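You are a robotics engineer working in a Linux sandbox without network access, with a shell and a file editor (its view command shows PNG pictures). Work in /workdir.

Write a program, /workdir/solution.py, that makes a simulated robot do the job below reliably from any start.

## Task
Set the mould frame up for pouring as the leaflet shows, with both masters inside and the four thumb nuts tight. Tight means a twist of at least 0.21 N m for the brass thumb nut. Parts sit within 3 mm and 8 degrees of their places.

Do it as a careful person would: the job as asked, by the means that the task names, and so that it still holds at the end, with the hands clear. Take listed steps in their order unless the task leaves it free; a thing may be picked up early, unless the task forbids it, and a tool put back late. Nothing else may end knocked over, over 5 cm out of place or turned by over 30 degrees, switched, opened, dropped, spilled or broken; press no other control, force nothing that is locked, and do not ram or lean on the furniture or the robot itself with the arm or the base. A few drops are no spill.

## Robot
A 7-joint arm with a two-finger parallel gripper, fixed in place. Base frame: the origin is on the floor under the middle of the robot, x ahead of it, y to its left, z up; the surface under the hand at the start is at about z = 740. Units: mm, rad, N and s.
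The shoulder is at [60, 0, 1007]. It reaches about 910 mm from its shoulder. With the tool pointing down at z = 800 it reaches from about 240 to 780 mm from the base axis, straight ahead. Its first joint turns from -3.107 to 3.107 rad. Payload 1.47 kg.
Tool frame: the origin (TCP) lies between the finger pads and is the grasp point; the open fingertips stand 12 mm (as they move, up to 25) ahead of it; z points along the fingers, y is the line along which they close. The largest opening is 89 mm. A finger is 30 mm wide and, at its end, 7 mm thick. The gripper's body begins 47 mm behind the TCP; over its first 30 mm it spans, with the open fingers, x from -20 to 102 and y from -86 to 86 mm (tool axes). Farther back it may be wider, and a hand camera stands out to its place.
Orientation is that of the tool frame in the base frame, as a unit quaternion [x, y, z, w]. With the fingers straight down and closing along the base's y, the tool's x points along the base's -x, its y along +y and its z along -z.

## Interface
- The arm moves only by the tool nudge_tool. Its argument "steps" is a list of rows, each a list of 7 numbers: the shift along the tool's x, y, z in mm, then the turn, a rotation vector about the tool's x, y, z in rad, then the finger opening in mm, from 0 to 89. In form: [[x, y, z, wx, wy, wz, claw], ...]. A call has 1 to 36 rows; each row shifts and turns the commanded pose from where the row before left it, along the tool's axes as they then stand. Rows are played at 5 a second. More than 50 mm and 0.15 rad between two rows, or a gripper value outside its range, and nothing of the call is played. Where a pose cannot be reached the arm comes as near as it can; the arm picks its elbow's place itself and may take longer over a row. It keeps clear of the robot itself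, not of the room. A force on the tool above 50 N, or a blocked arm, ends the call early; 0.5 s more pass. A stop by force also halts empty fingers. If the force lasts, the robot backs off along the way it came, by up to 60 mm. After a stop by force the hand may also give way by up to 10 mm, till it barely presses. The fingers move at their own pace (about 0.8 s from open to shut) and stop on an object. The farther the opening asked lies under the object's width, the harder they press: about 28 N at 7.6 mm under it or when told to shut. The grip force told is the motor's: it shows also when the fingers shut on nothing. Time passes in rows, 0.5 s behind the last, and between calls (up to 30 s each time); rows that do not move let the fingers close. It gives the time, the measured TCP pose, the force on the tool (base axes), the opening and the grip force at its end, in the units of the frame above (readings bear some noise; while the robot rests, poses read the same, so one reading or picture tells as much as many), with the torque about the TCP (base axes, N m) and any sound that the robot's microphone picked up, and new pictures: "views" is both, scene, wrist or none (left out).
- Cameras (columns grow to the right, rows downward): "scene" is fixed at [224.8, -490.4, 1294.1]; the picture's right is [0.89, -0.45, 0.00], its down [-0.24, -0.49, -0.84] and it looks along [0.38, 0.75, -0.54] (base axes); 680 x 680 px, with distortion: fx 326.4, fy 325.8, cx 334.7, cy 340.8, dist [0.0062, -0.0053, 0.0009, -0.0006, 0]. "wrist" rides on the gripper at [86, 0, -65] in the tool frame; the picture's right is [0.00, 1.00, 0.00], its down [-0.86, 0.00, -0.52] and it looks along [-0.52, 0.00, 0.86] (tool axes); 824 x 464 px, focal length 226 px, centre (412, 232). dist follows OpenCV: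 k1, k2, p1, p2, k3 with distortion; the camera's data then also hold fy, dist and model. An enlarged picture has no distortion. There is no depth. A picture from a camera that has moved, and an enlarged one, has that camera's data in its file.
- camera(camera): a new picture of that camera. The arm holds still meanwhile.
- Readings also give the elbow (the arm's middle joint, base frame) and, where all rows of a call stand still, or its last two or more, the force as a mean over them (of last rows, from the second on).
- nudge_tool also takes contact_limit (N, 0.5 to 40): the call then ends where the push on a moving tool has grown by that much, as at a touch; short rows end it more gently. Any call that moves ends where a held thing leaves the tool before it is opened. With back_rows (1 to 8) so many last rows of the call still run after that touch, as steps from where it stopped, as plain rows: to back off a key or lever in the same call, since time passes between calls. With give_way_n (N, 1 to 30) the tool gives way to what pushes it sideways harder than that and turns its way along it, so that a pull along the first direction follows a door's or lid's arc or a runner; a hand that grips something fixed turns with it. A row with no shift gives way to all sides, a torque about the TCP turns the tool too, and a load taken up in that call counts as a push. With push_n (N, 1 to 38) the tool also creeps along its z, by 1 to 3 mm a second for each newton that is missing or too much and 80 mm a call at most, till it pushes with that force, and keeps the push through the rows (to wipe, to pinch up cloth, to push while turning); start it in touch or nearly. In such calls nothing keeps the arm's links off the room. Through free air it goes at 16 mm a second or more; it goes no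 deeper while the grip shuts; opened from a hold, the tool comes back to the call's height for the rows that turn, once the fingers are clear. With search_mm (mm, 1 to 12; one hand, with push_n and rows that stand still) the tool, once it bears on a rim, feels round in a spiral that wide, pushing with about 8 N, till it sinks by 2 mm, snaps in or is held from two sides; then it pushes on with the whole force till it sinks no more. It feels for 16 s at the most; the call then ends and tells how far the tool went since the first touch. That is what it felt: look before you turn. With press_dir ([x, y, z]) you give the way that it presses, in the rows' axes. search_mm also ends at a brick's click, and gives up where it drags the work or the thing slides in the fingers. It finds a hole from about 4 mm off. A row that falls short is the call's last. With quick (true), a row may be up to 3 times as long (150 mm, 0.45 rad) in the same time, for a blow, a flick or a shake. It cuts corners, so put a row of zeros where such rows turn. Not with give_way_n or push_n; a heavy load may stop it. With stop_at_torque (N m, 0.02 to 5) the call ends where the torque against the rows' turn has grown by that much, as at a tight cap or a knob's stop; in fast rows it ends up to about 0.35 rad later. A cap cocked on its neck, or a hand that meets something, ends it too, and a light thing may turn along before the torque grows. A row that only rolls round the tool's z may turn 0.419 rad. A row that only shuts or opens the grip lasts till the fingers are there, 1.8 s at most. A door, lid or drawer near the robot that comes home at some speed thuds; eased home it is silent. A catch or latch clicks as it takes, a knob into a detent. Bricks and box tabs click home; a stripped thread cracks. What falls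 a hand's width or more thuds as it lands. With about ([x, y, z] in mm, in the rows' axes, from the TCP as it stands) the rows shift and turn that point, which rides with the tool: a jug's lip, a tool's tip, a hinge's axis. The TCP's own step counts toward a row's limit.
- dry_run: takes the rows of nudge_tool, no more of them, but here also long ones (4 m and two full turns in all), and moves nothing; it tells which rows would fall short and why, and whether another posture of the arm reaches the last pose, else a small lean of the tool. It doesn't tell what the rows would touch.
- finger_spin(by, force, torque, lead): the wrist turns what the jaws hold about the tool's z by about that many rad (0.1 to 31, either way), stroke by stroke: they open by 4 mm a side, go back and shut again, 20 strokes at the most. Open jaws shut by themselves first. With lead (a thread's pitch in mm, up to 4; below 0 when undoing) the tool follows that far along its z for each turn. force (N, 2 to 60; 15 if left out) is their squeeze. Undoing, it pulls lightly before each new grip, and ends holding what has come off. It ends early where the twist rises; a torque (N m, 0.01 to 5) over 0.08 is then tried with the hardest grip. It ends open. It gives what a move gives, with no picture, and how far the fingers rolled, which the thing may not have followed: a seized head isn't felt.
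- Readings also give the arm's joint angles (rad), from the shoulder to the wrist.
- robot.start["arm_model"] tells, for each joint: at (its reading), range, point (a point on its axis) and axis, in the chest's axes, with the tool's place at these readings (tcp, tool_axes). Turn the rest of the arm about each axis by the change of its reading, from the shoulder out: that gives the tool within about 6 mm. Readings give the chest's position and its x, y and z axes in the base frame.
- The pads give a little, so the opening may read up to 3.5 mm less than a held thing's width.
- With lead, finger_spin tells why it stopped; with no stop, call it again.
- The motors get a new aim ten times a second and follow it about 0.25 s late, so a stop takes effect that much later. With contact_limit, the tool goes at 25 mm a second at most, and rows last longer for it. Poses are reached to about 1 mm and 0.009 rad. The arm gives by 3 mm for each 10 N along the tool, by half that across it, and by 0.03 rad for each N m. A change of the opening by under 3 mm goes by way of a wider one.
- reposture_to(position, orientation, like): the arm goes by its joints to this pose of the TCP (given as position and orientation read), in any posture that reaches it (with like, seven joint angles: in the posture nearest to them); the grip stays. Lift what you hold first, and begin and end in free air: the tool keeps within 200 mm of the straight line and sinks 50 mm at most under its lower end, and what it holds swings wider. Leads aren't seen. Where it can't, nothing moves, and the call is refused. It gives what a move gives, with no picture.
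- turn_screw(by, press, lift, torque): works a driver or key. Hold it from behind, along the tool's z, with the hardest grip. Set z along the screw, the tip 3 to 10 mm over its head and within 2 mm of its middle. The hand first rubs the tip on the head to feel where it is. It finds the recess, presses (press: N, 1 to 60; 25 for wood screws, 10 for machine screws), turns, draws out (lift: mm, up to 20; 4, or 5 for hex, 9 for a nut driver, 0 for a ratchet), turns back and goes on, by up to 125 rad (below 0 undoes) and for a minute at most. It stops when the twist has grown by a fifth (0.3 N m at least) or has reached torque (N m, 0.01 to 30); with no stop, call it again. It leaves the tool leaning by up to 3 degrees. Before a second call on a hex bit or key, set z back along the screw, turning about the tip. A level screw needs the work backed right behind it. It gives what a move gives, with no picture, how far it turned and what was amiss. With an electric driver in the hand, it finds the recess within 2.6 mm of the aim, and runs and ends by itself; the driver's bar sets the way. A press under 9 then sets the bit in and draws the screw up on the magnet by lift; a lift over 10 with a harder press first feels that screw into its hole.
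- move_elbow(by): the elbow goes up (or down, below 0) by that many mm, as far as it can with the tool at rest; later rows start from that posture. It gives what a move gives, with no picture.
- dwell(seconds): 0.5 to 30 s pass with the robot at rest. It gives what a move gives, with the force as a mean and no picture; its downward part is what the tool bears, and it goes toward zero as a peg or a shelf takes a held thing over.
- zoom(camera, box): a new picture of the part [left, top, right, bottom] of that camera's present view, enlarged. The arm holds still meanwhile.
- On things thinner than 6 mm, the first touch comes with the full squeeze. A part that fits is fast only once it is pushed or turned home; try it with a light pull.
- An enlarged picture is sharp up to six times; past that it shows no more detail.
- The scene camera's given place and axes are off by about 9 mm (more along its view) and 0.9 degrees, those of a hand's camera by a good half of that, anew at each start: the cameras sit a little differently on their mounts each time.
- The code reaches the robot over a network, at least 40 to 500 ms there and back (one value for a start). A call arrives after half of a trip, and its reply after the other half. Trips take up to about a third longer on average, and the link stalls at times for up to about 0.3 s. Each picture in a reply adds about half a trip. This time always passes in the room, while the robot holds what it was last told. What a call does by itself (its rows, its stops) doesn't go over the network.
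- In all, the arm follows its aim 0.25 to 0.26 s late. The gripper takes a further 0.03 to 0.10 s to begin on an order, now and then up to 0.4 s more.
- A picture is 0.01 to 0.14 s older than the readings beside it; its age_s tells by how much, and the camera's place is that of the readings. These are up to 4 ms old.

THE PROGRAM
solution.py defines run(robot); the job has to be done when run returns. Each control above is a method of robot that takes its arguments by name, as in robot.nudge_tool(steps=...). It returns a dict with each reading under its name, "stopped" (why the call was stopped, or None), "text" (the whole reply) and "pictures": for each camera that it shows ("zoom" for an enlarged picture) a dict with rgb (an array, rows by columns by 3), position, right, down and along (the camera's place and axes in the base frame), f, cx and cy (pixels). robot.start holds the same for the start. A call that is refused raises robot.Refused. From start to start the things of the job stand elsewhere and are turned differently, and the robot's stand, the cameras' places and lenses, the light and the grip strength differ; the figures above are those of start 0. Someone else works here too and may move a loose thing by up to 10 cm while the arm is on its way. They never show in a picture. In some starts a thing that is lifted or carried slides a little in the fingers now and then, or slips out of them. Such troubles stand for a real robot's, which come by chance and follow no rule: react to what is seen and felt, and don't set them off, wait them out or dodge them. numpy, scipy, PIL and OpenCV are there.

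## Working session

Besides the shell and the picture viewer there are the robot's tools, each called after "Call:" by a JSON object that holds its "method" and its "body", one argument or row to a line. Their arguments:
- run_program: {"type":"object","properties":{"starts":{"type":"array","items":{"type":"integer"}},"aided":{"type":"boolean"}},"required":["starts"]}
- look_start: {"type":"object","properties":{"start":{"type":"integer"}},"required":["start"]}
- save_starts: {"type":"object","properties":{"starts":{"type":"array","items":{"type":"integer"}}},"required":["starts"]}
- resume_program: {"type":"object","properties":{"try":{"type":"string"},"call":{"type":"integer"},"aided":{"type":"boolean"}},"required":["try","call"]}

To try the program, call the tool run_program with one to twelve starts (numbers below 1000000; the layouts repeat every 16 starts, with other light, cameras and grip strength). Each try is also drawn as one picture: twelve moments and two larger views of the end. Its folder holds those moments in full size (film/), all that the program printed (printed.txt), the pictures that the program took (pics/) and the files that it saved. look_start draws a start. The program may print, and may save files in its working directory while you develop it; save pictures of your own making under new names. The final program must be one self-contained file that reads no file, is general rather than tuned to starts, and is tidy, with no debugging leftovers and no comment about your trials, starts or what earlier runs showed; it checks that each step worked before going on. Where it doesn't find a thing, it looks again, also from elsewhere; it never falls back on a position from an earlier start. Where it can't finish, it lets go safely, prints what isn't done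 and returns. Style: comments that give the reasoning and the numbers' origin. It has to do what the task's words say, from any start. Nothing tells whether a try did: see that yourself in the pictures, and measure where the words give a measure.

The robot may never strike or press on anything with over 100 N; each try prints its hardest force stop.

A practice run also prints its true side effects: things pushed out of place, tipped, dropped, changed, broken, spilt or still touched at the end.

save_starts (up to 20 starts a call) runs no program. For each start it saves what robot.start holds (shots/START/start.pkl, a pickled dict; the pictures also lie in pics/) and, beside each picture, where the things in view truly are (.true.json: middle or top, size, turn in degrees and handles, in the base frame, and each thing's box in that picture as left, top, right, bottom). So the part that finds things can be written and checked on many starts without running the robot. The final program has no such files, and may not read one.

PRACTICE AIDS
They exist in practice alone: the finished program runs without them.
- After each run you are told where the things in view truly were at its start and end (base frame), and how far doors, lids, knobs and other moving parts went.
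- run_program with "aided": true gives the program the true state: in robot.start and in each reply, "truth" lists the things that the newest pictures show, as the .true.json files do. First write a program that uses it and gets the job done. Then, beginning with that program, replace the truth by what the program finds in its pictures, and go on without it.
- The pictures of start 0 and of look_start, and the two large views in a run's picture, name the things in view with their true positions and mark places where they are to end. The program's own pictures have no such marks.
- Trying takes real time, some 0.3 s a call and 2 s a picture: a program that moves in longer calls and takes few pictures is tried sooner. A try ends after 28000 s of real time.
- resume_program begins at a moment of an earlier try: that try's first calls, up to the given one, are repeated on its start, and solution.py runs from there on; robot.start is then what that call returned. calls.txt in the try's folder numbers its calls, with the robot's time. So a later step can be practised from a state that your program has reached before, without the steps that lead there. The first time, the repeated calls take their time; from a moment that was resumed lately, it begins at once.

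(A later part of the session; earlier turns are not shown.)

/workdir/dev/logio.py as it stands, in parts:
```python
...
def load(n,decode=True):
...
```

```bash
cd /workdir; cat dev/src/h_bench.py
```

```text
# ---------------------------------------------------------------------------------------------------------------------
# Getting to know the bench
# ---------------------------------------------------------------------------------------------------------------------

LOOSE_KINDS = (KEY, TOADSTOOL, POST, FUNNEL, NUT, BLOCK, ACORN)  # those with the most telling colours first
SMALL_PARTS = [kind for kind in LOOSE_KINDS if kind is not BLOCK]
STANDS = (RACK, CRADLE)


class Bench:
    """What stands where on the table, kept up to date by looking; and moving about above it."""

    def __init__(self, arm):
        self.arm, self.eye = arm, Eye(arm)
        self.base = self.leaflet = None
        self.loose = []  # parts not yet fitted, and their stands
        self.fitted = []  # parts in the mould
        self.stood = []  # where on the table things have been found standing
        self.load = None  # the part in the fingers, its pose being in the tool frame
        self.last = None  # the pose in which the part that was handled last was last known
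        self.failed_grips = []  # tool poses that did not get hold of a part

    def things(self, but=None):
        return [thing for thing in (self.base, self.leaflet, *self.loose, *self.fitted) if thing is not but]

    def obstacles(self, but=None):
        return Obstacles(self.things(but), self.leaflet.pose)

    def hiders(self, view, near, but=None):
        """The solids, with their poses, that might stand between the camera and this point."""
        things = self.things(but)
        if self.load and self.load is not but:
            things.append(Thing(self.load.kind, view.hand @ self.load.pose))
        return [(thing.kind.solid, thing.pose) for thing in things
                if norm((thing.middle - near)[:2]) < thing.kind.radius + 130]

    def go(self, way, **options):
        if self.arm.play(way, **options):
            raise Trouble("the arm was stopped on its way: " + self.arm.reply["stopped"])

    def rise(self):
        """Goes up to where the hand and what it holds are above everything."""
        stops = [self.arm.tool, *self.obstacles().way_out(Hand(self.arm.width, self.load), self.arm.tool)[0]]
        legs = [(a, b) for a, b in zip(stops, stops[1:]) if norm(b.p - a.p) > 3]
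        self.go([drawn_in(pose) for a, b in legs for pose in way_between(a, b, 25)])

    def travel(self, goal, opening=None):
        """Rises, and goes on to this pose, which has to be as high."""
        arm = self.arm
        self.rise()
        if arm.wound_up() or (arm.angles[5] < 0) != bent_back(goal):
            self.relax_arm(bent_back(goal))
        arm.lift_elbow()
        arm.claw = opening or arm.claw
        self.go(self.obstacles().route(Hand(max(arm.width, arm.claw), self.load), arm.tool, goal))
        if bent_back(goal):  # the forearm is about to come down among things
            arm.lift_elbow()

    def come_over(self, tool, opening):
        """Travels to where the empty hand can go straight down to this pose."""
        *lower, top = self.obstacles().way_out(Hand(opening), tool)[0]
        self.travel(top, opening)
        for stop in reversed(lower):
            self.go(way_between(self.arm.tool, stop, 5), contact_limit=4)

    def parked(self, back):
        """A pose above the height of the leaflet's top edge, so far out that the upper arm stands upright."""
        tool = self.arm.tool
        return rolled_and_swung(SHOULDER + level(bearing(tool.p)) * 470 + Z * 40, 0 if back else roll_and_swing(tool)[0],
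                                -Y * 68 * DEG * back)

    def park(self):
        arm, goal = self.arm, self.parked(self.arm.angles[5] < 0)
        self.go(self.obstacles().route(Hand(arm.width, self.load), arm.tool, goal) if self.leaflet
                else way_between(arm.tool, goal))

    def relax_arm(self, back=False):
        """Takes up a plain posture, with the wrist bent forward or back.

        Rows can't take the wrist from one to the other without swinging it round. And each time the upper arm passes
        the vertical, joints 1 and 3 may wind toward their stops; where it stands upright, they can be wound back.
        """
        arm = self.arm
        DBG('   relax', back, arm.angles)
        with contextlib.suppress(Trouble):  # an arm that is wound up may not get all the way
            self.park()
        with contextlib.suppress(Trouble):  # if it is refused, the arm can still try as it is
            for bent in dict.fromkeys((arm.angles[5] < 0, back)):
                goal, (shoulder, elbow, wrist) = self.parked(bent), (-0.35, 2.86, -0.55) if bent else (0, 1.84, 1.33)
                arm.reposture(goal, np.array([bearing(goal.p), shoulder, 0, elbow, 0, wrist, -roll_and_swing(goal)[0]]))
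        DBG('   relaxed', arm.angles.round(1), arm.reply['stopped'])
        if self.load:
            self.check_hold()

    def find_base(self):
        """Looks out over the table from close to the robot till the base is seen; returns that view."""
        arm = self.arm
        arm.unwind(-2.5, 2.5)  # near its stops, the roll's sign can't be told from the tool's pose
        side, ahead = np.sign(roll_and_swing(arm.tool)[0]), bearing(arm.tool.p)
        for out, swing in ((320, 0), (400, 0), (340, 0.5), (340, -0.5), (340, 1.0), (340, -1.0)):
            way = level(ahead + swing)
            arm.move(Pose(SHOULDER + way * out + Z * 70, tool_axes(ahead + swing + side * 2.8)))
            view = self.eye.look()
            fit = spot_base(view, np.r_[(SHOULDER + way * (out + 100))[:2], TABLE], 400, 12)
            if fit.quality > 0.55 and fit.seen > 0.6:
                self.base = Thing(BASE, upright(np.r_[fit.pose.p[:2], TABLE]))
                return view
        raise Trouble("the mould frame is nowhere to be seen")

    def study_base(self, first_view):
        """Calibrates the camera on the base from all sides, and finds the leaflet behind it.

        The hand stays right over the base meanwhile, where the job itself needs free room.
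        """
        arm, eye = self.arm, self.eye
        side, fits, wides = np.sign(roll_and_swing(arm.tool)[0]), [], [first_view]
        self.relax_arm()  # it starts with its elbow out to one side
        for roll, tilt, distance, aside in ((2.7, 0, 300, 0), (2.7, 0, 200, 60), (1.57, -0.3, 210, 0), (1.0, 0.3, 190, -50),
                                            (0, 0.45, 220, 0), (-1.57, 0.5, 200, 0), (-1.2, 0, 200, -50),
                                            (-2.7, 0, 200, -60), (-2.7, -0.15, 290, 0)):
            floor = self.base.pose.p + Z * FLOOR_TOP
            goal = eye.aimed(floor, bearing(floor) + side * roll, tilt, distance, 0.08)
            if arm.wound_up():
                self.relax_arm()
            with contextlib.suppress(Trouble):  # a view from a little short of the goal serves as well
                arm.move(Hand(arm.width).raised(goal.shifted(goal.R[:, 1] * aside * side), CRUISE + 10))
            arm.lift_elbow()
            if abs(roll) > 2:
                wides.append(eye.look())
            fit = spot_base(eye.look(floor + box(77, 77, 0)), self.base.pose.p, 25, 3 if fits else 12)
            if fit.quality < 0.65 or fits and norm((fit.pose.p - floor)[:2]) > 12:
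                fit = spot_base(eye.look(), self.base.pose.p, 130, 12)
                if fit.quality > 0.55 and norm((fit.pose.p - floor)[:2]) > 12:  # someone has moved it
                    self.base.pose, fits = upright(np.r_[fit.pose.p[:2], TABLE]), []
                continue
            fits.append(fit)
            self.base.pose, scatter = calibrate(eye, fits)
        leaflet = spot_leaflet(wides) if len(fits) > 5 and scatter < 2 else None
        if leaflet:
            self.leaflet = Thing(LEAFLET, leaflet)
            eye.gains = eye.gains * 200 / paper_colour(wides, leaflet)
        return bool(leaflet)

    def look_from(self, depth, side, yaw, opening=None):
        """A wide view from high over this spot of the table (in the leaflet's frame), as far as the arm reaches."""
        out = self.leaflet.pose((depth, side, 0)) - SHOULDER
        p = np.r_[SHOULDER[:2] + unit(out[:2]) * np.clip(norm(out[:2]), 280, 630), TABLE + 225]
        roll = np.clip(wrap(self.leaflet.pose.yaw + yaw - bearing(p)), -2.7, 2.7)
        goal, hand, obstacles = Pose(p, tool_axes(bearing(p) + roll)), Hand(WIDE_OPEN, self.load), self.obstacles()
        for _ in range(8):
            if obstacles.gaps(hand, goal).min() < 20:
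                goal = goal.shifted(-20 * self.leaflet.pose.R[:, 0])
        self.travel(goal, opening)
        return self.eye.look()

    def look_down_on(self, point, height, half, aside=(0, 0, 0)):
        """An enlarged view of a square round the point, from this high and this far aside, or as near as may be."""
        hand, roll, out = Hand(self.arm.width, self.load), roll_and_swing(self.arm.tool)[0], bearing(point)
        choices = []
        for yaw, back in itertools.product(np.arange(-2.5, 2.6, 0.25), (0, 40, 80, 120, 180)):
            shift = aside - level(out) * back
            # A tilt of 0.25 puts what is right under the camera midway between the fingers and the picture's edge.
            R = tool_axes(out + yaw, 0.25 - np.arctan2(shift @ level(out + yaw), height))
            choices.append((hand.raised(Pose(point + shift + Z * height - R @ self.eye.mount.p, R)),
                            0.05 * abs(yaw - roll) + back / 50))
        goal, _ = self.obstacles().best_of(choices, hand, 8)
        if goal is None:
            raise Trouble("the camera can't be brought over a spot")
        self.travel(goal)
        return self.eye.look(point + box(half, half, 0))

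    def holds(self):
        """Whether the part that was taken is still between the fingers; the pads give by up to 3.5 mm."""
        return bool(self.load) and self.arm.width > self.load.width - 3.5

    def check_hold(self):
        if not self.holds():
            raise Trouble(f"the {self.load.kind.name} has left the fingers")

    def refit(self, thing, spread, view=None, but=None):
        view = view or self.eye.look(thing.surroundings)
        return Fit(thing.kind, [view], thing.pose, spread, hiders=self.hiders(view, thing.middle, but or thing))

    def check_base(self, view=None):
        """Follows the mould, which stands loose, by its floor or, once that is on, its top plate; returns the view."""
        mark = next((thing for thing in self.fitted if thing.kind is PLATE), self.base)
        kind, spread = (FLOOR, (2, 2, 0, 0, 0, 0.02)) if mark is self.base else (PLATE, (2, 2, 2, 0.015, 0.015, 0.02))
        view = view or self.eye.look(Thing(kind, mark.pose).surroundings)
        fit = Fit(kind, [view], mark.pose, spread, hiders=self.hiders(view, mark.middle, mark))
        DBG('   base', (fit.pose.p - mark.pose.p).round(2), round(wrap(fit.pose.yaw - mark.pose.yaw) * 1e3), round(fit.quality, 2), round(fit.seen, 2))
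        lost = fit.seen > 0.08 and fit.quality < 0.45
        if lost:
            wide = self.look_from(-140, self.leaflet.pose.inv()(mark.middle)[1], np.copysign(2.7, roll_and_swing(self.arm.tool)[0]))
            fit = spot_base(wide, mark.pose.p, 130) if mark is self.base else spot_plate([wide], mark.pose.p)
            DBG('   base lost', (fit.pose.p - mark.pose.p).round(2), round(fit.quality, 2), round(fit.seen, 2))
        if fit.seen > 0.2 and fit.quality > 0.35:
            twist, shift = wrap(fit.pose.yaw - mark.pose.yaw, np.pi), (fit.pose.p - mark.pose.p) * (1, 1, 0)
            pivot = mark.pose.p
            for thing in (self.base, *self.fitted):
                thing.pose = thing.pose.turned(Z * twist, pivot).shifted(shift)
        if lost:
            raise Trouble("the mould frame is not where it was")
        return view

    def check_rack(self):
        """Follows the rack, which is light and easily pushed, and the walls that stand in it."""
        for rack in [thing for thing in self.loose if thing.kind is RACK]:
            view = self.look_down_on(rack.middle, 230, 160)
            colours = cv2.GaussianBlur(view.rgb, (0, 0), 1) * self.eye.gains
            shown = np.maximum(WOOD(colours), acrylic(colours))
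            riders = [thing for thing in self.loose if thing.kind in (RACK, *WALLS)
                      and abs(thing.pose.R[:, 1] @ rack.pose.R[:, 1]) > 0.99 and rack.covers(thing.middle)]

            def moved(pose):
                return [Thing(thing.kind, pose @ rack.pose.inv() @ thing.pose) for thing in riders]

            for found in spot_rack(view, rack.pose.p, 110)[:1]:  # its ribs alone may put it a slot off
                pose = upright(found.pose.p, rack.pose.yaw + wrap(found.pose.yaw - rack.pose.yaw, np.pi))
                guesses = [rack.pose] + [pose @ Pose(Y * slots * RACK_PITCH) for slots in (0, -1, 1)]
                pose = max(guesses, key=lambda guess: (shown - 0.5)[cover(view, moved(guess)) > 0].sum())
                fit = Fit(RACK, [view], pose, (1, 1, 0, 0, 0, 0.015))
                DBG('   rack', (pose.p - rack.pose.p).round(1), (fit.pose.p - pose.p).round(1), round(fit.quality, 2))
                for thing, there in zip(riders, moved(fit.pose)):
                    thing.pose = there.pose

    def inland(self, points):
        """How far points are within the ground on which things have stood; the table's edge may be 20 mm beyond it."""
        back = self.leaflet.pose.inv()
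        stood, (depth, side, _) = back(self.stood), back(points).T
        return np.min([depth - stood[:, 0].min(), side - stood[:, 1].min() + 20, stood[:, 1].max() - side + 20], axis=0)

    def free_spots(self, radius):
        """Spots within easy reach, with room round them and far from the table's edge, each with a cost."""
        spots = self.leaflet.pose([(depth, side, 0) for depth in range(-310, -20, 20) for side in range(-440, 441, 20)])
        spots = spots[self.inland(spots) > 5]
        room = cKDTree(np.concatenate(self.obstacles().points)[:, :2]).query(spots[:, :2])[0] - radius
        reach = norm((spots - SHOULDER)[:, :2])
        costs = 60 / np.clip(room, 1, 70) + abs(reach - 480) / 400 + np.maximum(100 - self.inland(spots), 0) / 50
        return [(spots[i], costs[i]) for i in np.argsort(costs)[:90] if room[i] > 12 and reach[i] < 660]

    def rests_on_stands(self, part, R):
        """The free places made for a part that is to have these axes but for a turn: pose, stand and cost of each."""
        kind, rests = part.kind, []
        places = {RACK: [(0, slot, RACK_FLOOR) for slot in RACK_SLOTS if kind in WALLS],
                  CRADLE: [Z * CRADLE.height] * (kind is PLATE)}
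        for stand in self.loose:
            for place, yaw in itertools.product(places.get(stand.kind, ()), (-np.pi / 2, np.pi / 2)):
                pose = kind.resting(stand.pose(place), turn(Z * (stand.pose.yaw + yaw - heading(R[:, 1]))) @ R)
                if gap_under(pose(kind.skin), [thing for thing in self.things(part) if thing is not stand]) > 3:
                    rests.append((pose, stand, -9))
        return rests

    def grip_for(self, part):
        obstacles, hand = self.obstacles(part), Hand(min(part.kind.height + 6, WIDE_OPEN))

        def dead_end(hold):
            """A cost if a wall that is held like this, by its edges, can't be stood on its end in the rack."""
            if part.kind not in WALLS or abs(hold.R[1, 2]) < 0.7:
                return 0
            rests = self.rests_on_stands(part, toppled(tool_axes(0) @ hold.R, part.kind.stances[1]))
            return 5 * (not obstacles.best_of([(pose @ hold.inv(), 0) for pose, _, _ in rests], hand, 2)[0])

        def tried(tool):
            """A cost if a grip much like this one has failed, which may have been bad luck once, but not twice."""
            failures = sum(norm(tool.p - other.p) < 8 and abs(tool.R[:, 1] @ other.R[:, 1]) > 0.95
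                           and tool.R[:, 2] @ other.R[:, 2] > 0.97 for other in self.failed_grips)
            return 0.9 * failures if failures < 2 else np.inf

        return obstacles.grip_for(part, lambda tool, pose: dead_end(tool.inv() @ pose) + tried(tool))

    def rest_for_load(self, clear_of=None):
        """The pose in which to set down what is held, in the best stance that its grip allows, and its stand if any."""
        load, kind, obstacles = self.load, self.load.kind, self.obstacles()
        hand, spots = Hand(load.width + 6), self.free_spots(kind.radius)

        def dead_end(tool):
            """A cost if the part would lie where it lay, or where no slanting hand gets at it to raise it further."""
            pose = tool @ load.pose
            tops = [top for top in kind.stances[rank - 1] @ pose.R.T if abs(top[2]) < 0.5]
            lanes = [(hand.raised(Pose(pose(kind.solid.middle) + 20 * top, tool_axes(heading(-top), 60 * DEG)),
                                  TABLE + 3), 0) for top in tops[::len(tops) // 12 + 1]]
            return 5 * (rank > 0 and (norm(pose.p - self.last.p) < 50 or not obstacles.best_of(lanes, hand, 2.5)[0]))

        for rank, stance in enumerate(kind.stances):
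            R = toppled(tool_axes(0) @ load.pose.R, stance)
            rests = [(kind.resting(spot, turn(Z * (bearing(spot) + yaw)) @ R), None, cost)
                     for (spot, cost), yaw in itertools.product(spots, np.arange(16) * np.pi / 8)
                     if not (kind in WALLS and rank == 1)]  # on its end, a wall topples unless it is in the rack
            choices = {}
            for pose, stand, cost in rests + self.rests_on_stands(load, R) * (rank < 2):
                tool = hand.raised(pose @ load.pose.inv(), TABLE + 1)
                if (tool(load.pose.p)[2] < pose.p[2] + LAST_DROPS[rank] + 4
                        and not (clear_of and norm((pose.p - clear_of.middle)[:2]) < kind.radius + 90)):
                    choices[tool] = pose, stand, cost
            tool, _ = obstacles.best_of([(tool, rest[2]) for tool, rest in choices.items()], hand, 0.5, dead_end)
            if tool:
                return choices[tool][:2]
        raise Trouble(f"there is no room to set the {kind.name} down")

    def lacking(self):
        """The kinds of which fewer are known than the job has."""
        known = [thing.kind for thing in self.loose + self.fitted]
        return [kind for kind in (PLATE, *WALLS, *LOOSE_KINDS) if known.count(kind) < kind.count]

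    def survey(self):
        """Finds all that is not in the mould yet; what is missed is looked for again from other sides."""
        untouched = not self.stood
        self.arm.grip(max(self.arm.claw, self.arm.width) + 4)
        self.rise()
        views = []
        for stations in ([(-100, 330, -2.7), (-140, 170, -2.9), (-140, 0, -2.7), (-140, -170, 2.9), (-100, -340, 2.7)],
                         [(30, -400, -1.6), (-230, -300, 0), (-220, 0, 0), (-230, 300, 0), (30, 380, 1.6)]):
            if roll_and_swing(self.arm.tool)[0] * stations[0][1] < 0:
                stations.reverse()
            views += [self.look_from(*station, WIDE_OPEN) for station in stations]
            self.take_stock(views, untouched)
            DBG('survey lacks', [k.name for k in self.lacking()], len(self.loose))
            if self.lacking() in ([], [BLOCK]):
                return
        for kind in self.lacking():
            if kind is not BLOCK:
                self.find_fallen(kind, views)

    def take_stock(self, views, untouched):
        """Finds the things that stand on the table. Once the work has begun, one in a new place may have fallen over."""
        self.loose = [thing for thing in self.loose if thing.kind in STANDS or self.still_there(thing, views)]
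        for kind in (PLATE, RACK, *LOOSE_KINDS):
            for spot in likely_spots(kind, kind.marks, views, self.leaflet)[:14] if self.wants(kind) else []:
                near = nearest_views(views, spot + Z * kind.height / 2, self.leaflet.pose)
                taken = any(thing.covers(spot) for thing in self.things()
                            if kind in LOOSE_KINDS or thing.kind not in STANDS)
                # A single view can't tell a post from the robot's own black stand, beyond the table's edge.
                if self.wants(kind) and len(near) > (kind is POST) and not taken:
                    with contextlib.suppress(Trouble):  # a false lead may lie where the camera can't go
                        found = self.find_rack(spot) if kind is RACK else self.find_standing(kind, spot, near, untouched)
                        renewed = [thing.kind for thing in found if thing.kind in STANDS]
                        self.loose = [thing for thing in self.loose if thing.kind not in renewed] + found
                        self.stood += [thing.pose.p for thing in found if untouched]

    def wants(self, kind):
        if kind is RACK:  # it is found by its walls
            return any(wall in self.lacking() for wall in WALLS) and not any(t.kind in WALLS for t in self.loose)
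        return kind in self.lacking()

    def still_there(self, thing, views):
        """Whether the thing shows its colour where it was last seen, to the nearest views."""
        shares = [thing.kind.likeness(view.colours(view.project(thing.pose(thing.kind.core)[None]))).mean()
                  for view in nearest_views(views, thing.middle, self.leaflet.pose, 3)]
        if shares and np.mean(shares) < 0.4: DBG('     there', thing.kind.name, np.round(shares, 2))
        return not shares or np.mean(shares) > 0.3

    def find_standing(self, kind, spot, near, untouched):
        hiders = self.hiders(near[0], spot)
        fit = spot_plate(near, spot, hiders) if kind is PLATE else fit_standing(kind, near, spot, 2.5, hiders)
        if fit.quality < kind.good:
            return []
        if not untouched and kind is not BLOCK:
            return self.examine(kind, fit.pose.p)
        on_cradle = kind is PLATE and fit.pose.p[2] > TABLE + 8
        return [Thing(kind, fit.pose)] + [Thing(CRADLE, fit.pose.shifted(-Z * CRADLE.height))] * int(on_cradle)

    def find_rack(self, near):
        """The rack and its walls, from a look that is repeated till it is from right above them."""
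        for _ in range(3):
            found = spot_rack(self.look_down_on(near + Z * 40, 220, 95), near, 60)
            if not found or norm(found[0].pose.p - near) < 20:
                break
            near = found[0].pose.p
        return found

    def find_fallen(self, kind, views):
        """Looks for a dropped part wherever there is more of its colour than is accounted for, and where it was last."""
        known = [thing for thing in self.things() if thing.kind.likeness is kind.likeness]
        last_place = (self.last or self.base.pose).p
        spots = [likely_spots(kind, [ground + kind.girth / 2], views, self.leaflet, known, 40)[:4] + Z * ground
                 for ground in (0, FLOOR_TOP, PLATE_TOP - 25, PLATE_TOP)]
        leads = sorted(np.concatenate(spots), key=lambda spot: -self.promise(kind, spot, views, last_place))[:6]
        leads.insert(2, last_place)
        for i, spot in enumerate(leads):
            if kind in self.lacking() and all(norm((spot - other)[:2]) > 30 for other in leads[:i]):
                with contextlib.suppress(Trouble):  # a false lead may lie where the camera can't go
                    self.loose += self.examine(kind, spot)

    def promise(self, kind, spot, views, last_place):
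        """How well the nearest views agree on the part's colour just over this spot; a part seldom rolls far."""
        point = spot + Z * kind.girth / 2
        likes = [kind.mark_likeness(view.colours(view.project(point[None, None]), 1.5)).item()
                 for view in nearest_views(views, point, self.leaflet.pose, 5)]
        DBG('     lead', spot.round(), np.round(likes, 1), round(norm((spot - last_place)[:2])))
        return sum(likes) / (len(likes) + 1) - norm((spot - last_place)[:2]) / 800

    def examine(self, kind, near, but=None):
        """Looks from four sides at a place where a part may lie any way up; returns a list of the part, or of none."""
        spot, half = np.r_[near[:2], TABLE], norm(kind.solid.size) / 2 + 40
        things = [t for t in self.things(but) if norm((t.middle - spot)[:2]) < t.kind.radius + half + 70]
        ground = max([thing.top - 45 for thing in things if thing.kind is not LEAFLET and thing.covers(spot)] + [TABLE])
        point, board = np.r_[spot[:2], ground + 20], self.leaflet.pose
        # Beside the leaflet, all the views have to be from the side where its board is not in the way.
        depth, side, _ = board.inv()(spot)
        away = board.yaw + np.sign(side) * np.pi / 2
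        asides = ([30 * level(away)] + [110 * level(away + way) for way in (1, 0, -1)] if depth > 0 and abs(side) < 300
                  else [0 * X] + [100 * level(bearing(spot) + way) for way in (1.2, np.pi, -1.2)])
        views = [self.look_down_on(point, 130 + half / 2, half, aside) for aside in asides]
        EXAMINED(self, kind, views, spot, half, things)
        fit = fit_fallen(kind, views, spot, half, things, self.last)
        return [Thing(kind, fit.pose, stray=True)] if fit else []
```

```bash
cd /workdir; cat dev/src/b_parts.py | sed -n 95,271p
```

```text
    """The clear walls take about a seventh of the red out of what lies behind them."""
    red, blue = chroma(colours)
    return ramp(red + 0.3 * blue, -0.04, -0.085) * ramp(red, -0.42, -0.3) * ramp(abs(blue - 0.1), 0.16, 0.12)


def either_way(*axes):
    return np.array([sign * axis for axis in axes for sign in (1, -1)])


def round_stances(tilt):
    """A round part stands on its foot, lies at this tilt, or is upside down."""
    return [Z[None], lathe((np.sin(tilt * DEG), np.cos(tilt * DEG)), sides=120), -Z[None]]


class Kind:
    """A sort of thing. Its frame has the origin under its middle and z up, as it stands in the mould."""

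    count = 1
    period = 0.0  # it looks the same when turned by this; 0 if it is round
    rim = None  # the edges to fit, if not the silhouette
    samples = 140  # points on its silhouette
    distinct = 0.8  # how much it speaks against an edge that the far side has the thing's colour too
    good = 0.5  # the least quality of a fit that counts as seeing it
    marks = ()  # heights at which it shows its colour to the survey
    width = 0.0  # where the fingers take it by its sides
    tips = 0.0  # how high on it the fingertips stand in a straight grip
    waist = 0.0  # the height at which a slanting grip takes it
    corner = 0.0  # how far from its middle, along x, such a grip may take it too
    across = 0.0  # the heading of the pads on it
    wobble = 0.003  # how far it may lean toward a pad in the grip
    straddle = 2.0  # the opening at which the fingertips rest on its top
    stances = ()  # the ways to set it down, best first: for each, the directions in it that may then point up

    def __init__(self, name, solid, likeness, **more):
        self.name, self.solid, self.likeness, self.mark_likeness = name, solid, likeness, likeness
        self.radius, self.height = norm(solid.corners[:, :2]).max(), solid.corners[:, 2].max()
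        self.sure = more.get("good", self.good) + 0.15  # the same where a shadow might pass for it
        self.__dict__.update(more)

    def skin(self):
        return self.solid.skin(np.clip(self.radius / 20, 3, 10))

    @property
    def core(self):
        """Points well inside it."""
        return np.concatenate([0.6 * piece + 0.4 * piece.mean(0) for piece in self.solid.pieces])

    @property
    def girth(self):
        """About how high it is when it has fallen over."""
        return min(self.width, self.height)

    def turns(self, step=10 * DEG):
        return np.arange(0, 2 * np.pi - 0.01, self.period or step)

    def centred(self, middle, R):
        return Pose(middle - R @ self.solid.middle, R)

    def resting(self, spot, R):
        """Its pose when it lies with these axes on level ground, with its middle over this spot."""
        return Pose(spot - R @ self.solid.middle * (1, 1, 0) - Z * (self.solid.corners @ R[2]).min(), R)


def toppled(R, stance):
    """A part's axes turned the shortest way into this stance."""
    up = R @ stance[np.argmax(stance @ R[2])] + 1e-6 * X
    return turn(unit(np.cross(up, Z)) * np.arctan2(norm(up[:2]), up[2])) @ R


# Sizes and colours were measured in calibrated, enlarged pictures of the parts; white paper has a brightness of 200.
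TABLE = 740.0
SEAT, FLOOR_TOP, PLATE_SEAT, PLATE_TOP, ROD_TOP = 16.5, 24.0, 76.5, 84.5, 97.0  # heights in the mould frame
RODS = [(x, y) for x in (-65, 65) for y in (-50, 50)]
KEY_HOLES = [(x, y) for x in (-40, 40) for y in (-30, 30)]
FLOOR_HOLES = [(x, y, 5.5) for x, y in KEY_HOLES] + [(-22, 0, 12.5), (24, 0, 9.5)]
RACK_PITCH, RACK_FLOOR = 36.7, 8.0
RACK_SLOTS = (np.arange(4) - 1.5) * RACK_PITCH
LEAFLET_SLOPE = 60 * DEG
BOARD = Pose(R=turn(-Y * LEAFLET_SLOPE))  # the leaflet's board on its stand
ROOM_WALL = 190.0  # behind the leaflet's foot, less 10 mm in case the stand is askew

FLOOR = Kind("mould floor", Solid(box(61.9, 46.9, (SEAT, FLOOR_TOP))), None,
             rim=rim(FLOOR_TOP, 8, [mirrored((61.9, 38.4), (53.4, 38.4), (53.4, 46.9))], FLOOR_HOLES))
BASE = Kind("mould frame base", Solid(box(85, 70, (0, SEAT)), *FLOOR.solid.pieces,
                                      *[lathe((3, SEAT), (3, ROD_TOP), sides=8) + (*rod, 0) for rod in RODS]), None)
LEAFLET_BOARD = Kind("leaflet", Solid(box((7, 307), 210, (-3, 0))), None,
                     rim=rim(0, 0, [[(7, -210), (307, -210), (307, 210), (7, 210)]], spacing=10))
LEAFLET = Kind("leaflet", Solid(np.r_[box((-3, 7), 210, 0), box((153, 163), 210, (270, 270))],  # board
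                                np.r_[box((0, 200), 135, 0), box((153, 170), 135, (270, 270))],  # its props
                                box((0, 200), 210, (0, 5))), None)  # foot

WOOD = tinted((0.23, -0.33))
RACK = Kind("rack", Solid(box(44.5, 70.5, (0, RACK_FLOOR)),
                          *[box(44.5, 3, (0, 20)) + Y * (slot + side) for slot in RACK_SLOTS for side in (-6.3, 6.3)]),
            WOOD, samples=300, mark_likeness=acrylic, marks=(22, 40, 62))  # the survey finds it by its walls
CRADLE = Kind("cradle", Solid(*[box(6, 70, (0, 14)) + X * x for x in (-43, 43)],
                              *[box(37, 6, (0, 8)) + Y * y for y in (-59, 59)]), WOOD)
BLOCK = Kind("wooden block", Solid(box(20, 20, (0, 30))), WOOD, period=np.pi / 2, marks=(10, 25), good=0.4)

KEY = Kind("blue key", Solid(lathe((4.5, 0), (5, 0.6), (5, 8)), lathe((6.9, 8), (6.9, 18.9), (5.7, 20.6), (3, 22))),
           tinted((-0.41, 0.46)), count=4, marks=(10, 17), width=14, tips=10.2, waist=14, stances=round_stances(90))
TOADSTOOL = Kind("toadstool master", Solid(lathe((11.8, 0), (11.8, 8), (12.7, 14), (10, 28)),
                                           lathe((16.2, 28.3), (16.2, 31.3), (12.5, 38), (7.1, 42), (2, 44.5))),
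                 tinted((0.7, -0.07), (0.1, -0.25)), mark_likeness=tinted((0.7, -0.07)), marks=(32, 38),
                 width=33, tips=23.5, waist=30, good=0.25, wobble=0.05, stances=round_stances(81))
ACORN = Kind("acorn master", Solid(lathe((8.8, 0), (8.8, 10)), lathe((11.8, 10), (14, 15), (13.8, 20)),
                                   lathe((12.6, 20), (12.6, 31), (10.3, 36), (6, 40), (1, 44))),
             tinted((0.3, -0.52), (0.35, -0.2)), marks=(25, 35), width=25.2, tips=23.5, waist=28,
             stances=round_stances(101))
POST = Kind("corner post", Solid(box(5.4, 5.4, (0, 60)), *[box(3.9, 3.9, (0, 60)) + (x, y, 0)
                                                           for x in (-7.05, 7.05) for y in (-7.05, 7.05)]),
            anodised, mark_likeness=black, count=4, period=np.pi / 2, marks=(10, 30, 52), width=22, tips=33, waist=48,
            good=0.35, straddle=14, stances=[either_way(Z), either_way(X, Y)], distinct=0.4)  # shadows are black too
WALLS = SHORT_WALL, LONG_WALL = [
    Kind(name, Solid(box(half, 2.5, (0, 59))), acrylic, count=2, period=np.pi, samples=400, width=5, tips=37, waist=48,
         corner=half - 20, good=0.35, stances=[either_way(Z), either_way(X), either_way(Y)])
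    for name, half in (("short wall", 44), ("long wall", 59))]
PLATE = Kind("top plate", Solid(box(12, 37, (0, 8)), *[box(13, 37, (0, 8)) + X * x for x in (-65, 65)],
                                *[box(78, 13, (0, 8)) + Y * y for y in (-50, 50)]),
             tinted((-1.0, 0.1)), period=np.pi, width=24, tips=-4, waist=4, across=np.pi / 2,
             marks=(20,), stances=[either_way(Z)],
             rim=rim(8, 8, [mirrored((78, 63))] + [np.array(mirrored((20, 37))[::-1]) + (x, 0) for x in (-32, 32)],
                     [(*rod, 4.1) for rod in RODS] + [(0, 0, 5.7)]))
NUT = Kind("thumb nut", Solid(lathe((7, 0), (7, 4.3)), lathe((13.7, 4.3), (13.7, 13.4))),
           tinted((0.21, -0.92), strictness=1.5), count=4, marks=(7, 12), width=27.5, tips=3.5, waist=8.5, good=0.4,
           sure=0.45, stances=round_stances(90),
           rim=rim(13.4, 9, [[13.7 * level(a)[:2] for a in np.arange(24) * 15 * DEG]], [(0, 0, 3.5)]))
ROD_TIP = Kind("rod", Solid(lathe((3, 0), (3, 11.5), (2.2, 12.5), sides=16)),
               lambda colours: 1 - PLATE.likeness(colours))
FUNNEL = Kind("funnel", Solid(lathe((5, 0), (5, 19)), lathe((8.3, 19), (8.3, 23)),
                              lathe((8.3, 23), (20, 39.6), (20, 49.7))),
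              tinted((0.75, -1.05), (0.42, -0.4)), mark_likeness=tinted((0.75, -1.05)), marks=(35, 45),
              width=39.5, tips=36, waist=44.5, good=0.35, straddle=28, stances=round_stances(69))


class Thing:
    """Something on the table or in the mould, where it was last seen."""

    def __init__(self, kind, pose, stray=False):
        self.kind, self.pose = kind, pose
        self.stray = stray  # it has been dropped or moved
        self.width = kind.width  # between the pads, while it is held

    @property
    def middle(self):
        return self.pose(self.kind.solid.middle)

    @property
    def surroundings(self):
        """The corners of a box round it with 6 mm to spare, to aim an enlarged picture at."""
        return self.pose(self.kind.solid.middle + box(*(self.kind.solid.size / 2 + 6)))

    @property
    def skin(self):
        return self.pose(self.kind.skin)

    @property
    def top(self):
        return self.pose(self.kind.solid.corners)[:, 2].max()

    def alike_poses(self):
        """Its pose, and that with its other end taken for the top if both ends are alike; none that is upside down."""
        if len(self.kind.stances[0]) == 1:
            return [self.pose]
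        poses = self.pose, self.kind.centred(self.middle, self.pose.R * (1, -1, -1))
        return [pose for pose in poses if pose.lean < 110 * DEG]

    def distances(self, points):
        return self.kind.solid.distances(self.pose.inv()(points))

    def covers(self, spot):
        """Whether it stands over or under this spot."""
        back = self.pose.inv()
        return Solid(self.kind.solid.corners).hides(back(spot + 500 * Z), back(spot[None] - 200 * Z))[0]
```

```bash
cd /workdir; ls runs/041_start0 | head -30; cd dev; cat sh.sh tr.sh; cat t_drop.py t_walls.py; W=150 ./tr.sh 41 6 | tail -30
```

```text
cal.pkl
calls.txt
exam438.pkl
exam525.pkl
exam545.pkl
exam566.pkl
exam587.pkl
exam610.pkl
exam622.pkl
exam642.pkl
exam663.pkl
exam702.pkl
exam722.pkl
exam744.pkl
exam765.pkl
exam785.pkl
exam805.pkl
exam842.pkl
exam862.pkl
exam882.pkl
exam902.pkl
exam922.pkl
exam942.pkl
film
film.png
fits.pkl
log.pkl
out.txt
pics
printed.txt
#!/bin/bash
# sh.sh run [start] : short trace
for d in $(printf "/workdir/runs/%03d_start" $1)${2:-*}; do echo "== ${d##*start}"; grep -E "DROPPED|GAVE UP|TROUBLE|examined|DRAGS|ROOM|set down|Error|${3:-XXXX}" $d/out.txt | grep -v 'harness' | sed 's/  */ /g; s/in mould frame/mf/; s/\[[^]]* 740\.\] //' | cut -c1-${W:-110}; done
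#!/bin/bash
# tr.sh run [start] [before] [maxlines]
for d in $(printf "/workdir/runs/%03d_start" $1)${2:-*}; do
echo "== ${d##*start}"; grep -E '^ *[0-9]+ ' $d/out.txt | grep -v -E '^ *[0-9]* (state|rack)' | grep --no-group-separator -B${3:-0} -E 'DROPPED|GAVE UP|TROUBLE|SLID|felt top|examined|lost|relaxed|lacks \[.[a-z]' | head -${4:-25} | cut -c1-150; done

# ---- test harness: lets parts fall on purpose, to practise the recovery ----
_ODDS = {'blue key': .05, 'acorn master': .1, 'toadstool master': .1, 'corner post': .12, 'short wall': .55, 'long wall': .55, 'top plate': .7, 'thumb nut': .8, 'funnel': .8}
_D = dict(rng=None, calls=None, arm=None)
_pick0, _play0, _fill0 = Fitter.pick, Arm.play, Fitter.fill
def _pick1(s, part):
    if _D['rng'] is None: _D['rng'] = np.random.default_rng(int(abs(s.bench.eye.mount.p.sum()) * 1000))
    _D['calls'] = None
    fresh = not part.stray
    _pick0(s, part)
    if fresh and _D['rng'].random() < _ODDS[part.kind.name]:
        _D['calls'], _D['w'] = _D['rng'].choice(3, p=[.3, .35, .35]), s
def _play1(s, way, **o):
    if _D['calls'] is not None and len(way) >= 2 and _D['w'].bench.load and 'push_n' not in o:
        _D['calls'] -= 1
        if _D['calls'] < 0:
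            _D['calls'] = None
            k = int(_D['rng'].integers(0, len(way))); load = _D['w'].bench.load
            way = (way + [way[-1]] * 3)[:k + 3]; rows = []
            for i, (a, b) in enumerate(zip([s.tool] + way, way)):
                st = a.inv() @ b
                rows.append([round(float(v), 5) for v in (*st.p, *turn_vector(st.R), load.width + 4 if i >= k else s.claw)])
            s.call('nudge_tool', steps=rows[:36]); s.grip(s.claw)
            DBG('DROPPED', load.kind.name, 'from', way[k](load.middle).round(), 'in mould frame', _D['w'].bench.base.pose.inv()(way[k](load.middle)).round())
            s.reply = dict(s.reply, stopped='harness: the held thing left the tool')
            return s.reply['stopped']
    return _play0(s, way, **o)
def _fill1(s, seat):
    if seat.kind is NUT and sum(t.kind is NUT and t.done for t in s.seats) >= 2: return
    try: _fill0(s, seat, 3)
    except Trouble as t:
        DBG('GAVE UP', seat.kind.name, t); _D['lost'] = _D.get('lost', 0) + 1
        if _D['lost'] > 1 or seat.kind in (POST, PLATE): raise
        if s.bench.holds(): s.arm.grip(60); s.bench.load = None
        if seat.kind in s.bench.lacking():
            seat.kind.count -= 1
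Fitter.pick, Arm.play, Fitter.fill = _pick1, _play1, _fill1
_ODDS = dict.fromkeys(_ODDS, 0); _ODDS.update({'short wall': .8, 'long wall': .8})
def _fill2(s, seat):
    if seat.kind is PLATE: raise Trouble('harness ends')
    try: _fill0(s, seat, 4)
    except Trouble as t:
        DBG('GAVE UP', seat.kind.name, t); raise
Fitter.fill = _fill2
== 6
   7    relaxed [ 0.2 -0.  -0.1  1.8 -0.   1.3 -2.8] None
  35    relaxed [-0.1 -0.   0.1  1.8  0.   1.3  1.7] None
 338    hold [ 0.3  -0.09 -0.  ] [  0.59  -0.15 -10.6 ] -10.0 0.46 0.66 SLID
 367    felt top [ 3.5 -0.6  2.3] [-0.6  0.1 -0.8] True
 377 TROUBLE the corner post does not sit in its place |  22.2
 383    hold [-0.21  0.01 -0.07] [ 1.07  0.15 -2.09] -5.0 0.56 1.0 SLID
 403 DROPPED short wall from [ 400. -253.  891.] in mould frame [214. -73. 150.]
 403 TROUBLE the arm was stopped on its way: harness: the held thing left the tool | harness: the held thing left the tool 0.0
 422 survey lacks ['short wall'] 12
 438 survey lacks ['short wall'] 12
 450    examined short wall [ 399. -247.  740.] [ 399.  -254.6  778.2] 0 0.85 0.85 0.73
 491 DROPPED short wall from [ 435. -246.  844.] in mould frame [209. -37. 103.]
 491 TROUBLE the arm was stopped on its way: harness: the held thing left the tool | harness: the held thing left the tool 0.0
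 510 survey lacks ['short wall'] 11
 527 survey lacks ['short wall'] 11
 540    examined short wall [ 432. -238.  740.] [ 434.6 -246.7  778. ] 0 0.84 0.84 0.72
 547    relaxed [-0.2 -0.  -0.2  1.8 -0.   1.3  1.1] None
 586 DROPPED long wall from [ 435. -118.  891.] in mould frame [ 81. -30. 151.]
 586 TROUBLE the arm was stopped on its way: harness: the held thing left the tool | harness: the held thing left the tool 0.0
 604 survey lacks ['long wall'] 10
 621 survey lacks ['long wall'] 10
 634    examined long wall [ 451. -205.  740.] [ 462.  -215.3  769.9] 48 0.74 0.74 0.97
 657    examined long wall [ 462. -215.  740.] [ 461.9 -215.4  769.7] 132 0.78 0.78 1.0
 690    relaxed [-0.6 -0.4 -0.   2.9  0.  -0.6 -0. ] None
 705    relaxed [-1.  -0.   0.   1.8  0.   1.3 -0. ] None
```

```bash
cd /workdir; awk '$1>=650' runs/041_start6/out.txt | grep -E '^ *[0-9]+ ' | cut -c1-170 | head -70
```

```text
 657      likely [ 460. -215.  768.] 50 1.07
 657      likely [ 462. -213.  770.] 131 1.02
 657      likely [ 461. -214.  775.] 137 0.99
 657      likely [ 458. -213.  768.] 60 0.97
 657      likely [ 462. -208.  774.] 48 0.92
 657      likely [ 461. -218.  779.] 139 0.9
 657      fits (array([ 462., -215.,  770.]), 48, np.float64(0.78)) (array([ 462., -215.,  770.]), 132, np.float64(0.78)) (array([ 462., -215.,  770.]), 132, np.float64(0
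 657      fits (array([ 462., -215.,  770.]), 132, np.float64(0.78)) (array([ 462., -215.,  770.]), 132, np.float64(0.78)) (array([ 462., -215.,  770.]), 132, np.float64(
 657      fits (array([ 462., -215.,  770.]), 132, np.float64(0.78))
 657    examined long wall [ 462. -215.  740.] [ 461.9 -215.4  769.7] 132 0.78 0.78 1.0
 660 rack 0.59 [-16.  -4.   0.] 104.0
 660    rack [0. 0. 0.] [0.2 0.1 0. ] 0.46
 666 long wall [ 462. -215.  770.] seen [ 0.1 -0.4  0. ] 0.43 0.47 w 59.0 73.0 tilt 90 46 gap 4.6
 670    width 59.3 [-0.4 -0.   0.3] [-0.1  0.5  0.7] 21.0 [-0.1  0.4 -0.7  2.4  1.3  1.1 -0.6]
 675    hold [0.68 0.52 0.1 ] [0.66 0.5  0.15] -3.0 0.98 0.96 
 680    first [ 0.7 -1.4  0.3]
 680    set down 90 [ 357.3 -396.1  742.8] [ 0.6 -1.4  0.2] 22 True [-0.3  0.7 -0.7  1.9  0.4  1.2 -0.3]
 685 rack 0.78 [-17.  -4.   0.] 104.0
 685    rack [0. 0. 0.] [-0.5  0.1  0. ] 0.6
 685    relax True [-0.01  -0.372 -0.559  2.663 -0.365  0.579  0.274]
 690    relaxed [-0.6 -0.4 -0.   2.9  0.  -0.6 -0. ] None
 694 long wall [ 357. -396.  743.] seen [0.  0.4 0. ] 1.0 1.0 w 59.0 73.0 tilt 90 62 gap 8.0
 698    width 59.1 [-0.  0.  0.] [-0.   0.7 -0.5] 21.3 [-0.8  0.9 -0.1  2.7 -0.  -1.5  0.1]
 700    relax False [-0.747  0.271 -0.19   2.911 -0.024 -1.122  0.054]
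 705    relaxed [-1.  -0.   0.   1.8  0.   1.3 -0. ] None
 708    hold [ 0.22  0.38 -0.13] [ 0.11  0.38 -0.24] -14.0 0.96 0.96 
 714    first [-1.3 -0.  12.3]
 744    touch [ 0.6 -0.6 12. ]
 744 TROUBLE the long wall finds no way into its place |  59.1
 748    hold [ 1.4   0.02 -0.03] [ 1.32  0.02 -0.22] -38.0 0.8 0.9 
 754    first [-0.1  0.2 12.1]
 755    touch 1 [ 0.1 -0.2  9.4]
 756    down [-0.3  1.4  0.2] [-0.  0.  0.] False
 756    set down 90 [ 432.3 -244.5  807.2] [-0.1  1.2  0.2] 27 False [-0.6  0.4  0.2  1.8 -0.3  1.3 -0.5]
 761 rack 0.77 [ 1. -1.  0.] 104.0
 761    rack [ 0.8 -0.8  0. ] [0.8 1.1 0. ] 0.57
 765 long wall [ 434. -244.  807.] seen [5.5 0.4 0. ] 0.63 0.7 w 5 19 tilt 28 62 gap 19.7
 769    width 4.7 [ 0.  -0.2  0.3] [0.1 0.6 0.3] 22.3 [-0.9  1.   0.1  1.1  0.4  2.  -2.7]
 774    hold [ 0.19 -0.07 -0.01] [ 0.81 -0.07 -0.37] -11.0 0.89 0.89 
 780    first [-0.9 -0.6 12.6]
 810    touch [ 1.2 -0.9 12.3]
 810 TROUBLE the long wall finds no way into its place |  4.7
 814    hold [ 0.18 -0.03 -0.01] [ 0.96 -0.03 -0.42] -14.0 0.9 0.9 
 820    first [-0.5  0.4 12. ]
 850    touch [ 1.1  0.1 12.2]
 850 TROUBLE the long wall finds no way into its place |  4.7
 850 GAVE UP long wall the long wall finds no way into its place
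 854    hold [ 0.13 -0.05  0.  ] [ 0.67 -0.04 -0.26] -10.0 0.91 0.9 
 856    first [ 0.1 -0.6 14.9]
 886    touch [ 0.6 -0.6 14.6]
```

View /workdir/runs/041_start6/film.png

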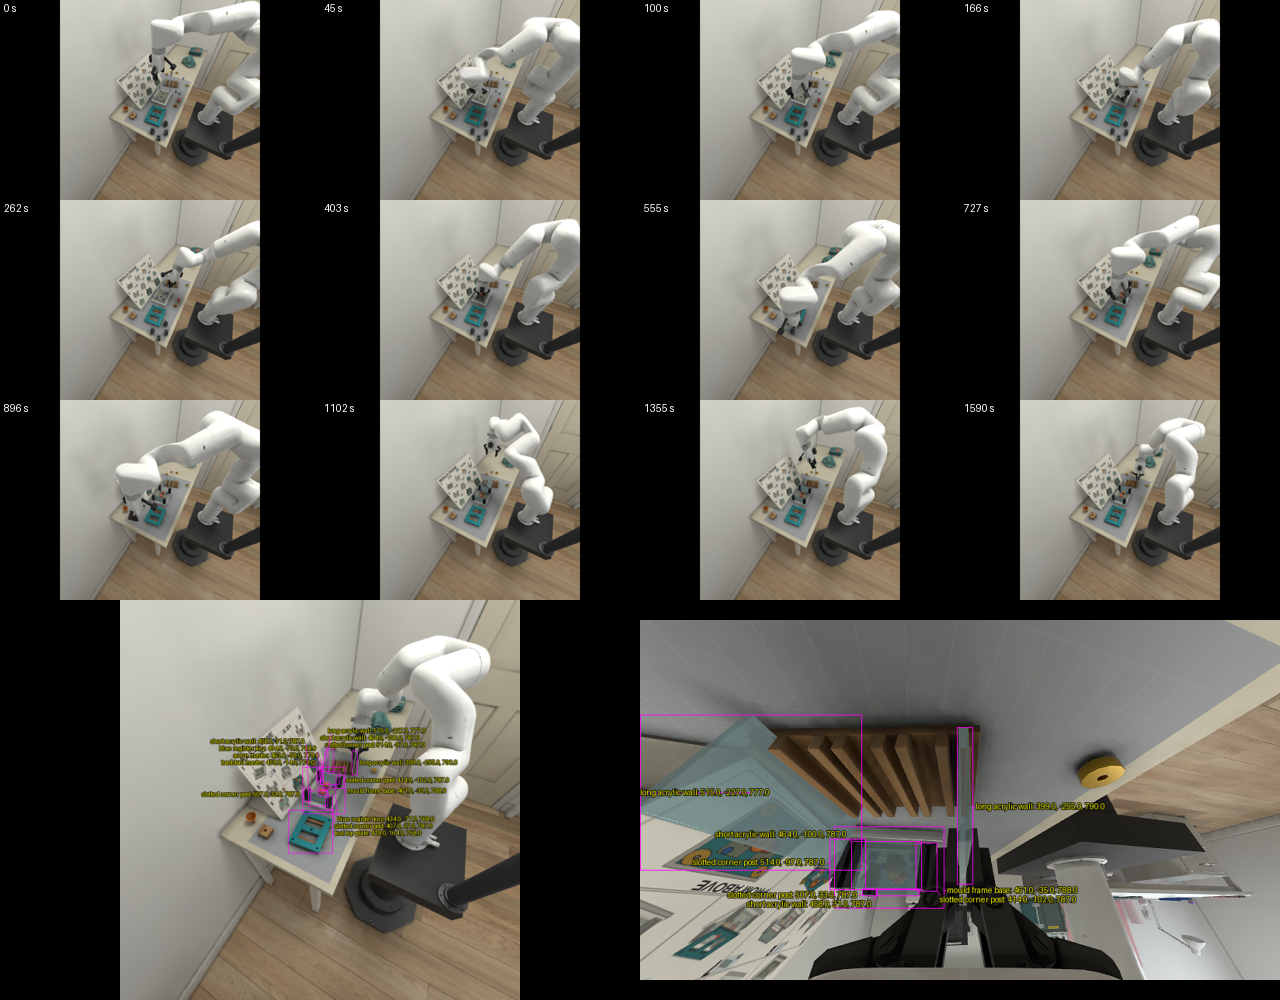

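```bash
cd /workdir/dev; cat o_true.py; cat logio.py | head -40; OMP_NUM_THREADS=1 python3 o_true.py 41_6 "wall" 770 790 | cut -c1-200 | head -20
```

```text
"""o_true.py run word a b: truth of things with that word, where it changes between calls a and b"""
import sys; from logio import *
L=load(sys.argv[1],False); seen=[]
for i in range(int(sys.argv[3]),min(int(sys.argv[4]),len(L))):
    for t in (L[i][2].get('truth') or []):
        if sys.argv[2] in t['name'] and 'centre' in t and not any(np.linalg.norm(np.array(t['centre'])-s)<1.5 for s in seen):
            seen.append(np.array(t['centre'])); print(i,t['name'][:12],*[t.get(k) for k in('centre','tilt','yaw')])
import pickle,cv2,glob,numpy as np
from scipy.spatial.transform import Rotation as Rot
np.set_printoptions(precision=2,suppress=True,linewidth=200)
def rundir(n):
    n=str(n).split("_")
    return sorted(glob.glob(f"/workdir/runs/{int(n[0]):03d}_"+(f"start{n[1]}" if len(n)>1 else "*")))[0]
def load(n,decode=True):
    f=open(rundir(n)+'/log.pkl','rb');L=[]
    while True:
        try: e=pickle.load(f)
        except (EOFError,pickle.UnpicklingError): break
        if decode:
            for v in e[2].get('pictures',{}).values(): dec(v)
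        L.append(e)
    return L
def dec(v):
    if 'rgb' not in v: v['rgb']=cv2.imdecode(v['jpg'],1)[:,:,::-1].copy()
    return v
def views(run,S,decode=True):
    """rebuild Views from a log with module S; returns eye, list of (kind, View, index), log"""
    L=load(run,decode)
    class Rb: start=L[0][2]
    dec(L[0][2]['pictures']['wrist'])
    arm=S.Arm(Rb);eye=S.Eye(arm);V=[]
    for i,(n,kw,r) in enumerate(L[1:],1):
        if 'position' in r: arm.note(r)
        for k,p in r.get('pictures',{}).items():
            if k=='wrist' or kw.get('camera')=='wrist':
                if 'rgb' not in p: p['rgb']=L[0][2]['pictures']['wrist']['rgb']
                v=eye.view(p);v.kind=k;v.call=i;v.truth=r.get('truth');v.jpg=p['jpg'];V.append(v)
    return eye,V,L
def full(v):
    v.rgb=cv2.imdecode(v.jpg,1)[:,:,::-1].copy();return v
def bgr(v): return v.rgb[:,:,::-1].copy()
def calib(run,eye,S):
    import os
    f=rundir(run)+'/cal.pkl'
    c=pickle.load(open(f,'rb')) if os.path.exists(f) else pickle.load(open('/workdir/dev/cal8.pkl','rb'))[int(run.split('_')[1])]
    eye.mount=S.Pose(c[0],c[1]);eye.gains=c[6]
    return S.upright(c[2],c[3]),S.upright(c[4],c[5])
770 short acryli [458.0, 31.0, 787.0] 0 3.0
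770 short acryli [464.0, -100.0, 787.0] 0 3.0
770 long acrylic [440.0, -245.0, 826.0] 90 38.0
770 long acrylic [514.0, -226.0, 777.0] 7 -76.0
771 long acrylic [438.0, -244.0, 919.0] 90 34.0
772 long acrylic [399.0, -252.0, 892.0] 0 -77.0
775 long acrylic [398.0, -254.0, 806.0] 0 -77.0
776 long acrylic [399.0, -255.0, 791.0] 0 -77.0
777 long acrylic [398.0, -254.0, 793.0] 0 -77.0
778 long acrylic [399.0, -253.0, 792.0] 0 -77.0
780 long acrylic [397.0, -255.0, 790.0] 0 -77.0
782 long acrylic [398.0, -253.0, 790.0] 0 -77.0
```

```bash
cd /workdir/dev; cat > /tmp/a.py <<'E'
from logio import *
L=load('41_6',False)
names=set()
for i in range(740,890):
    for t in (L[i][2].get('truth') or []): names.add(t['name'])
print(names)
for i in (540,541,661,685,761,779,780,790,800,809,820,830,849,870):
    r=L[i][2]
    out=[(t['name'][:9],t.get('centre'),t.get('yaw'),t.get('tilt')) for t in (r.get('truth') or []) if 'rack' in t['name'] or 'long' in t['name']]
    R=Rot.from_quat(r['orientation']).as_matrix() if 'orientation' in r else np.eye(3)
    print(i,L[i][0],r.get('position'),round(np.degrees(np.arctan2(R[1,1],R[0,1])),2),r.get('force'),r.get('torque'),out)
E
OMP_NUM_THREADS=1 python3 /tmp/a.py 2>&1 | cut -c1-260 || true; cp /tmp/a.py /workdir/dev/_a.py; OMP_NUM_THREADS=1 python3 _a.py | cut -c1-260
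```

```text
Traceback (most recent call last):
  File "/tmp/a.py", line 1, in <module>
    from logio import *
ModuleNotFoundError: No module named 'logio'Traceback (most recent call last):
  File "/workdir/dev/_a.py", line 5, in <module>
    for t in (L[i][2].get('truth') or []): names.add(t['name'])
              ~^^^
IndexError: list index out of range
```

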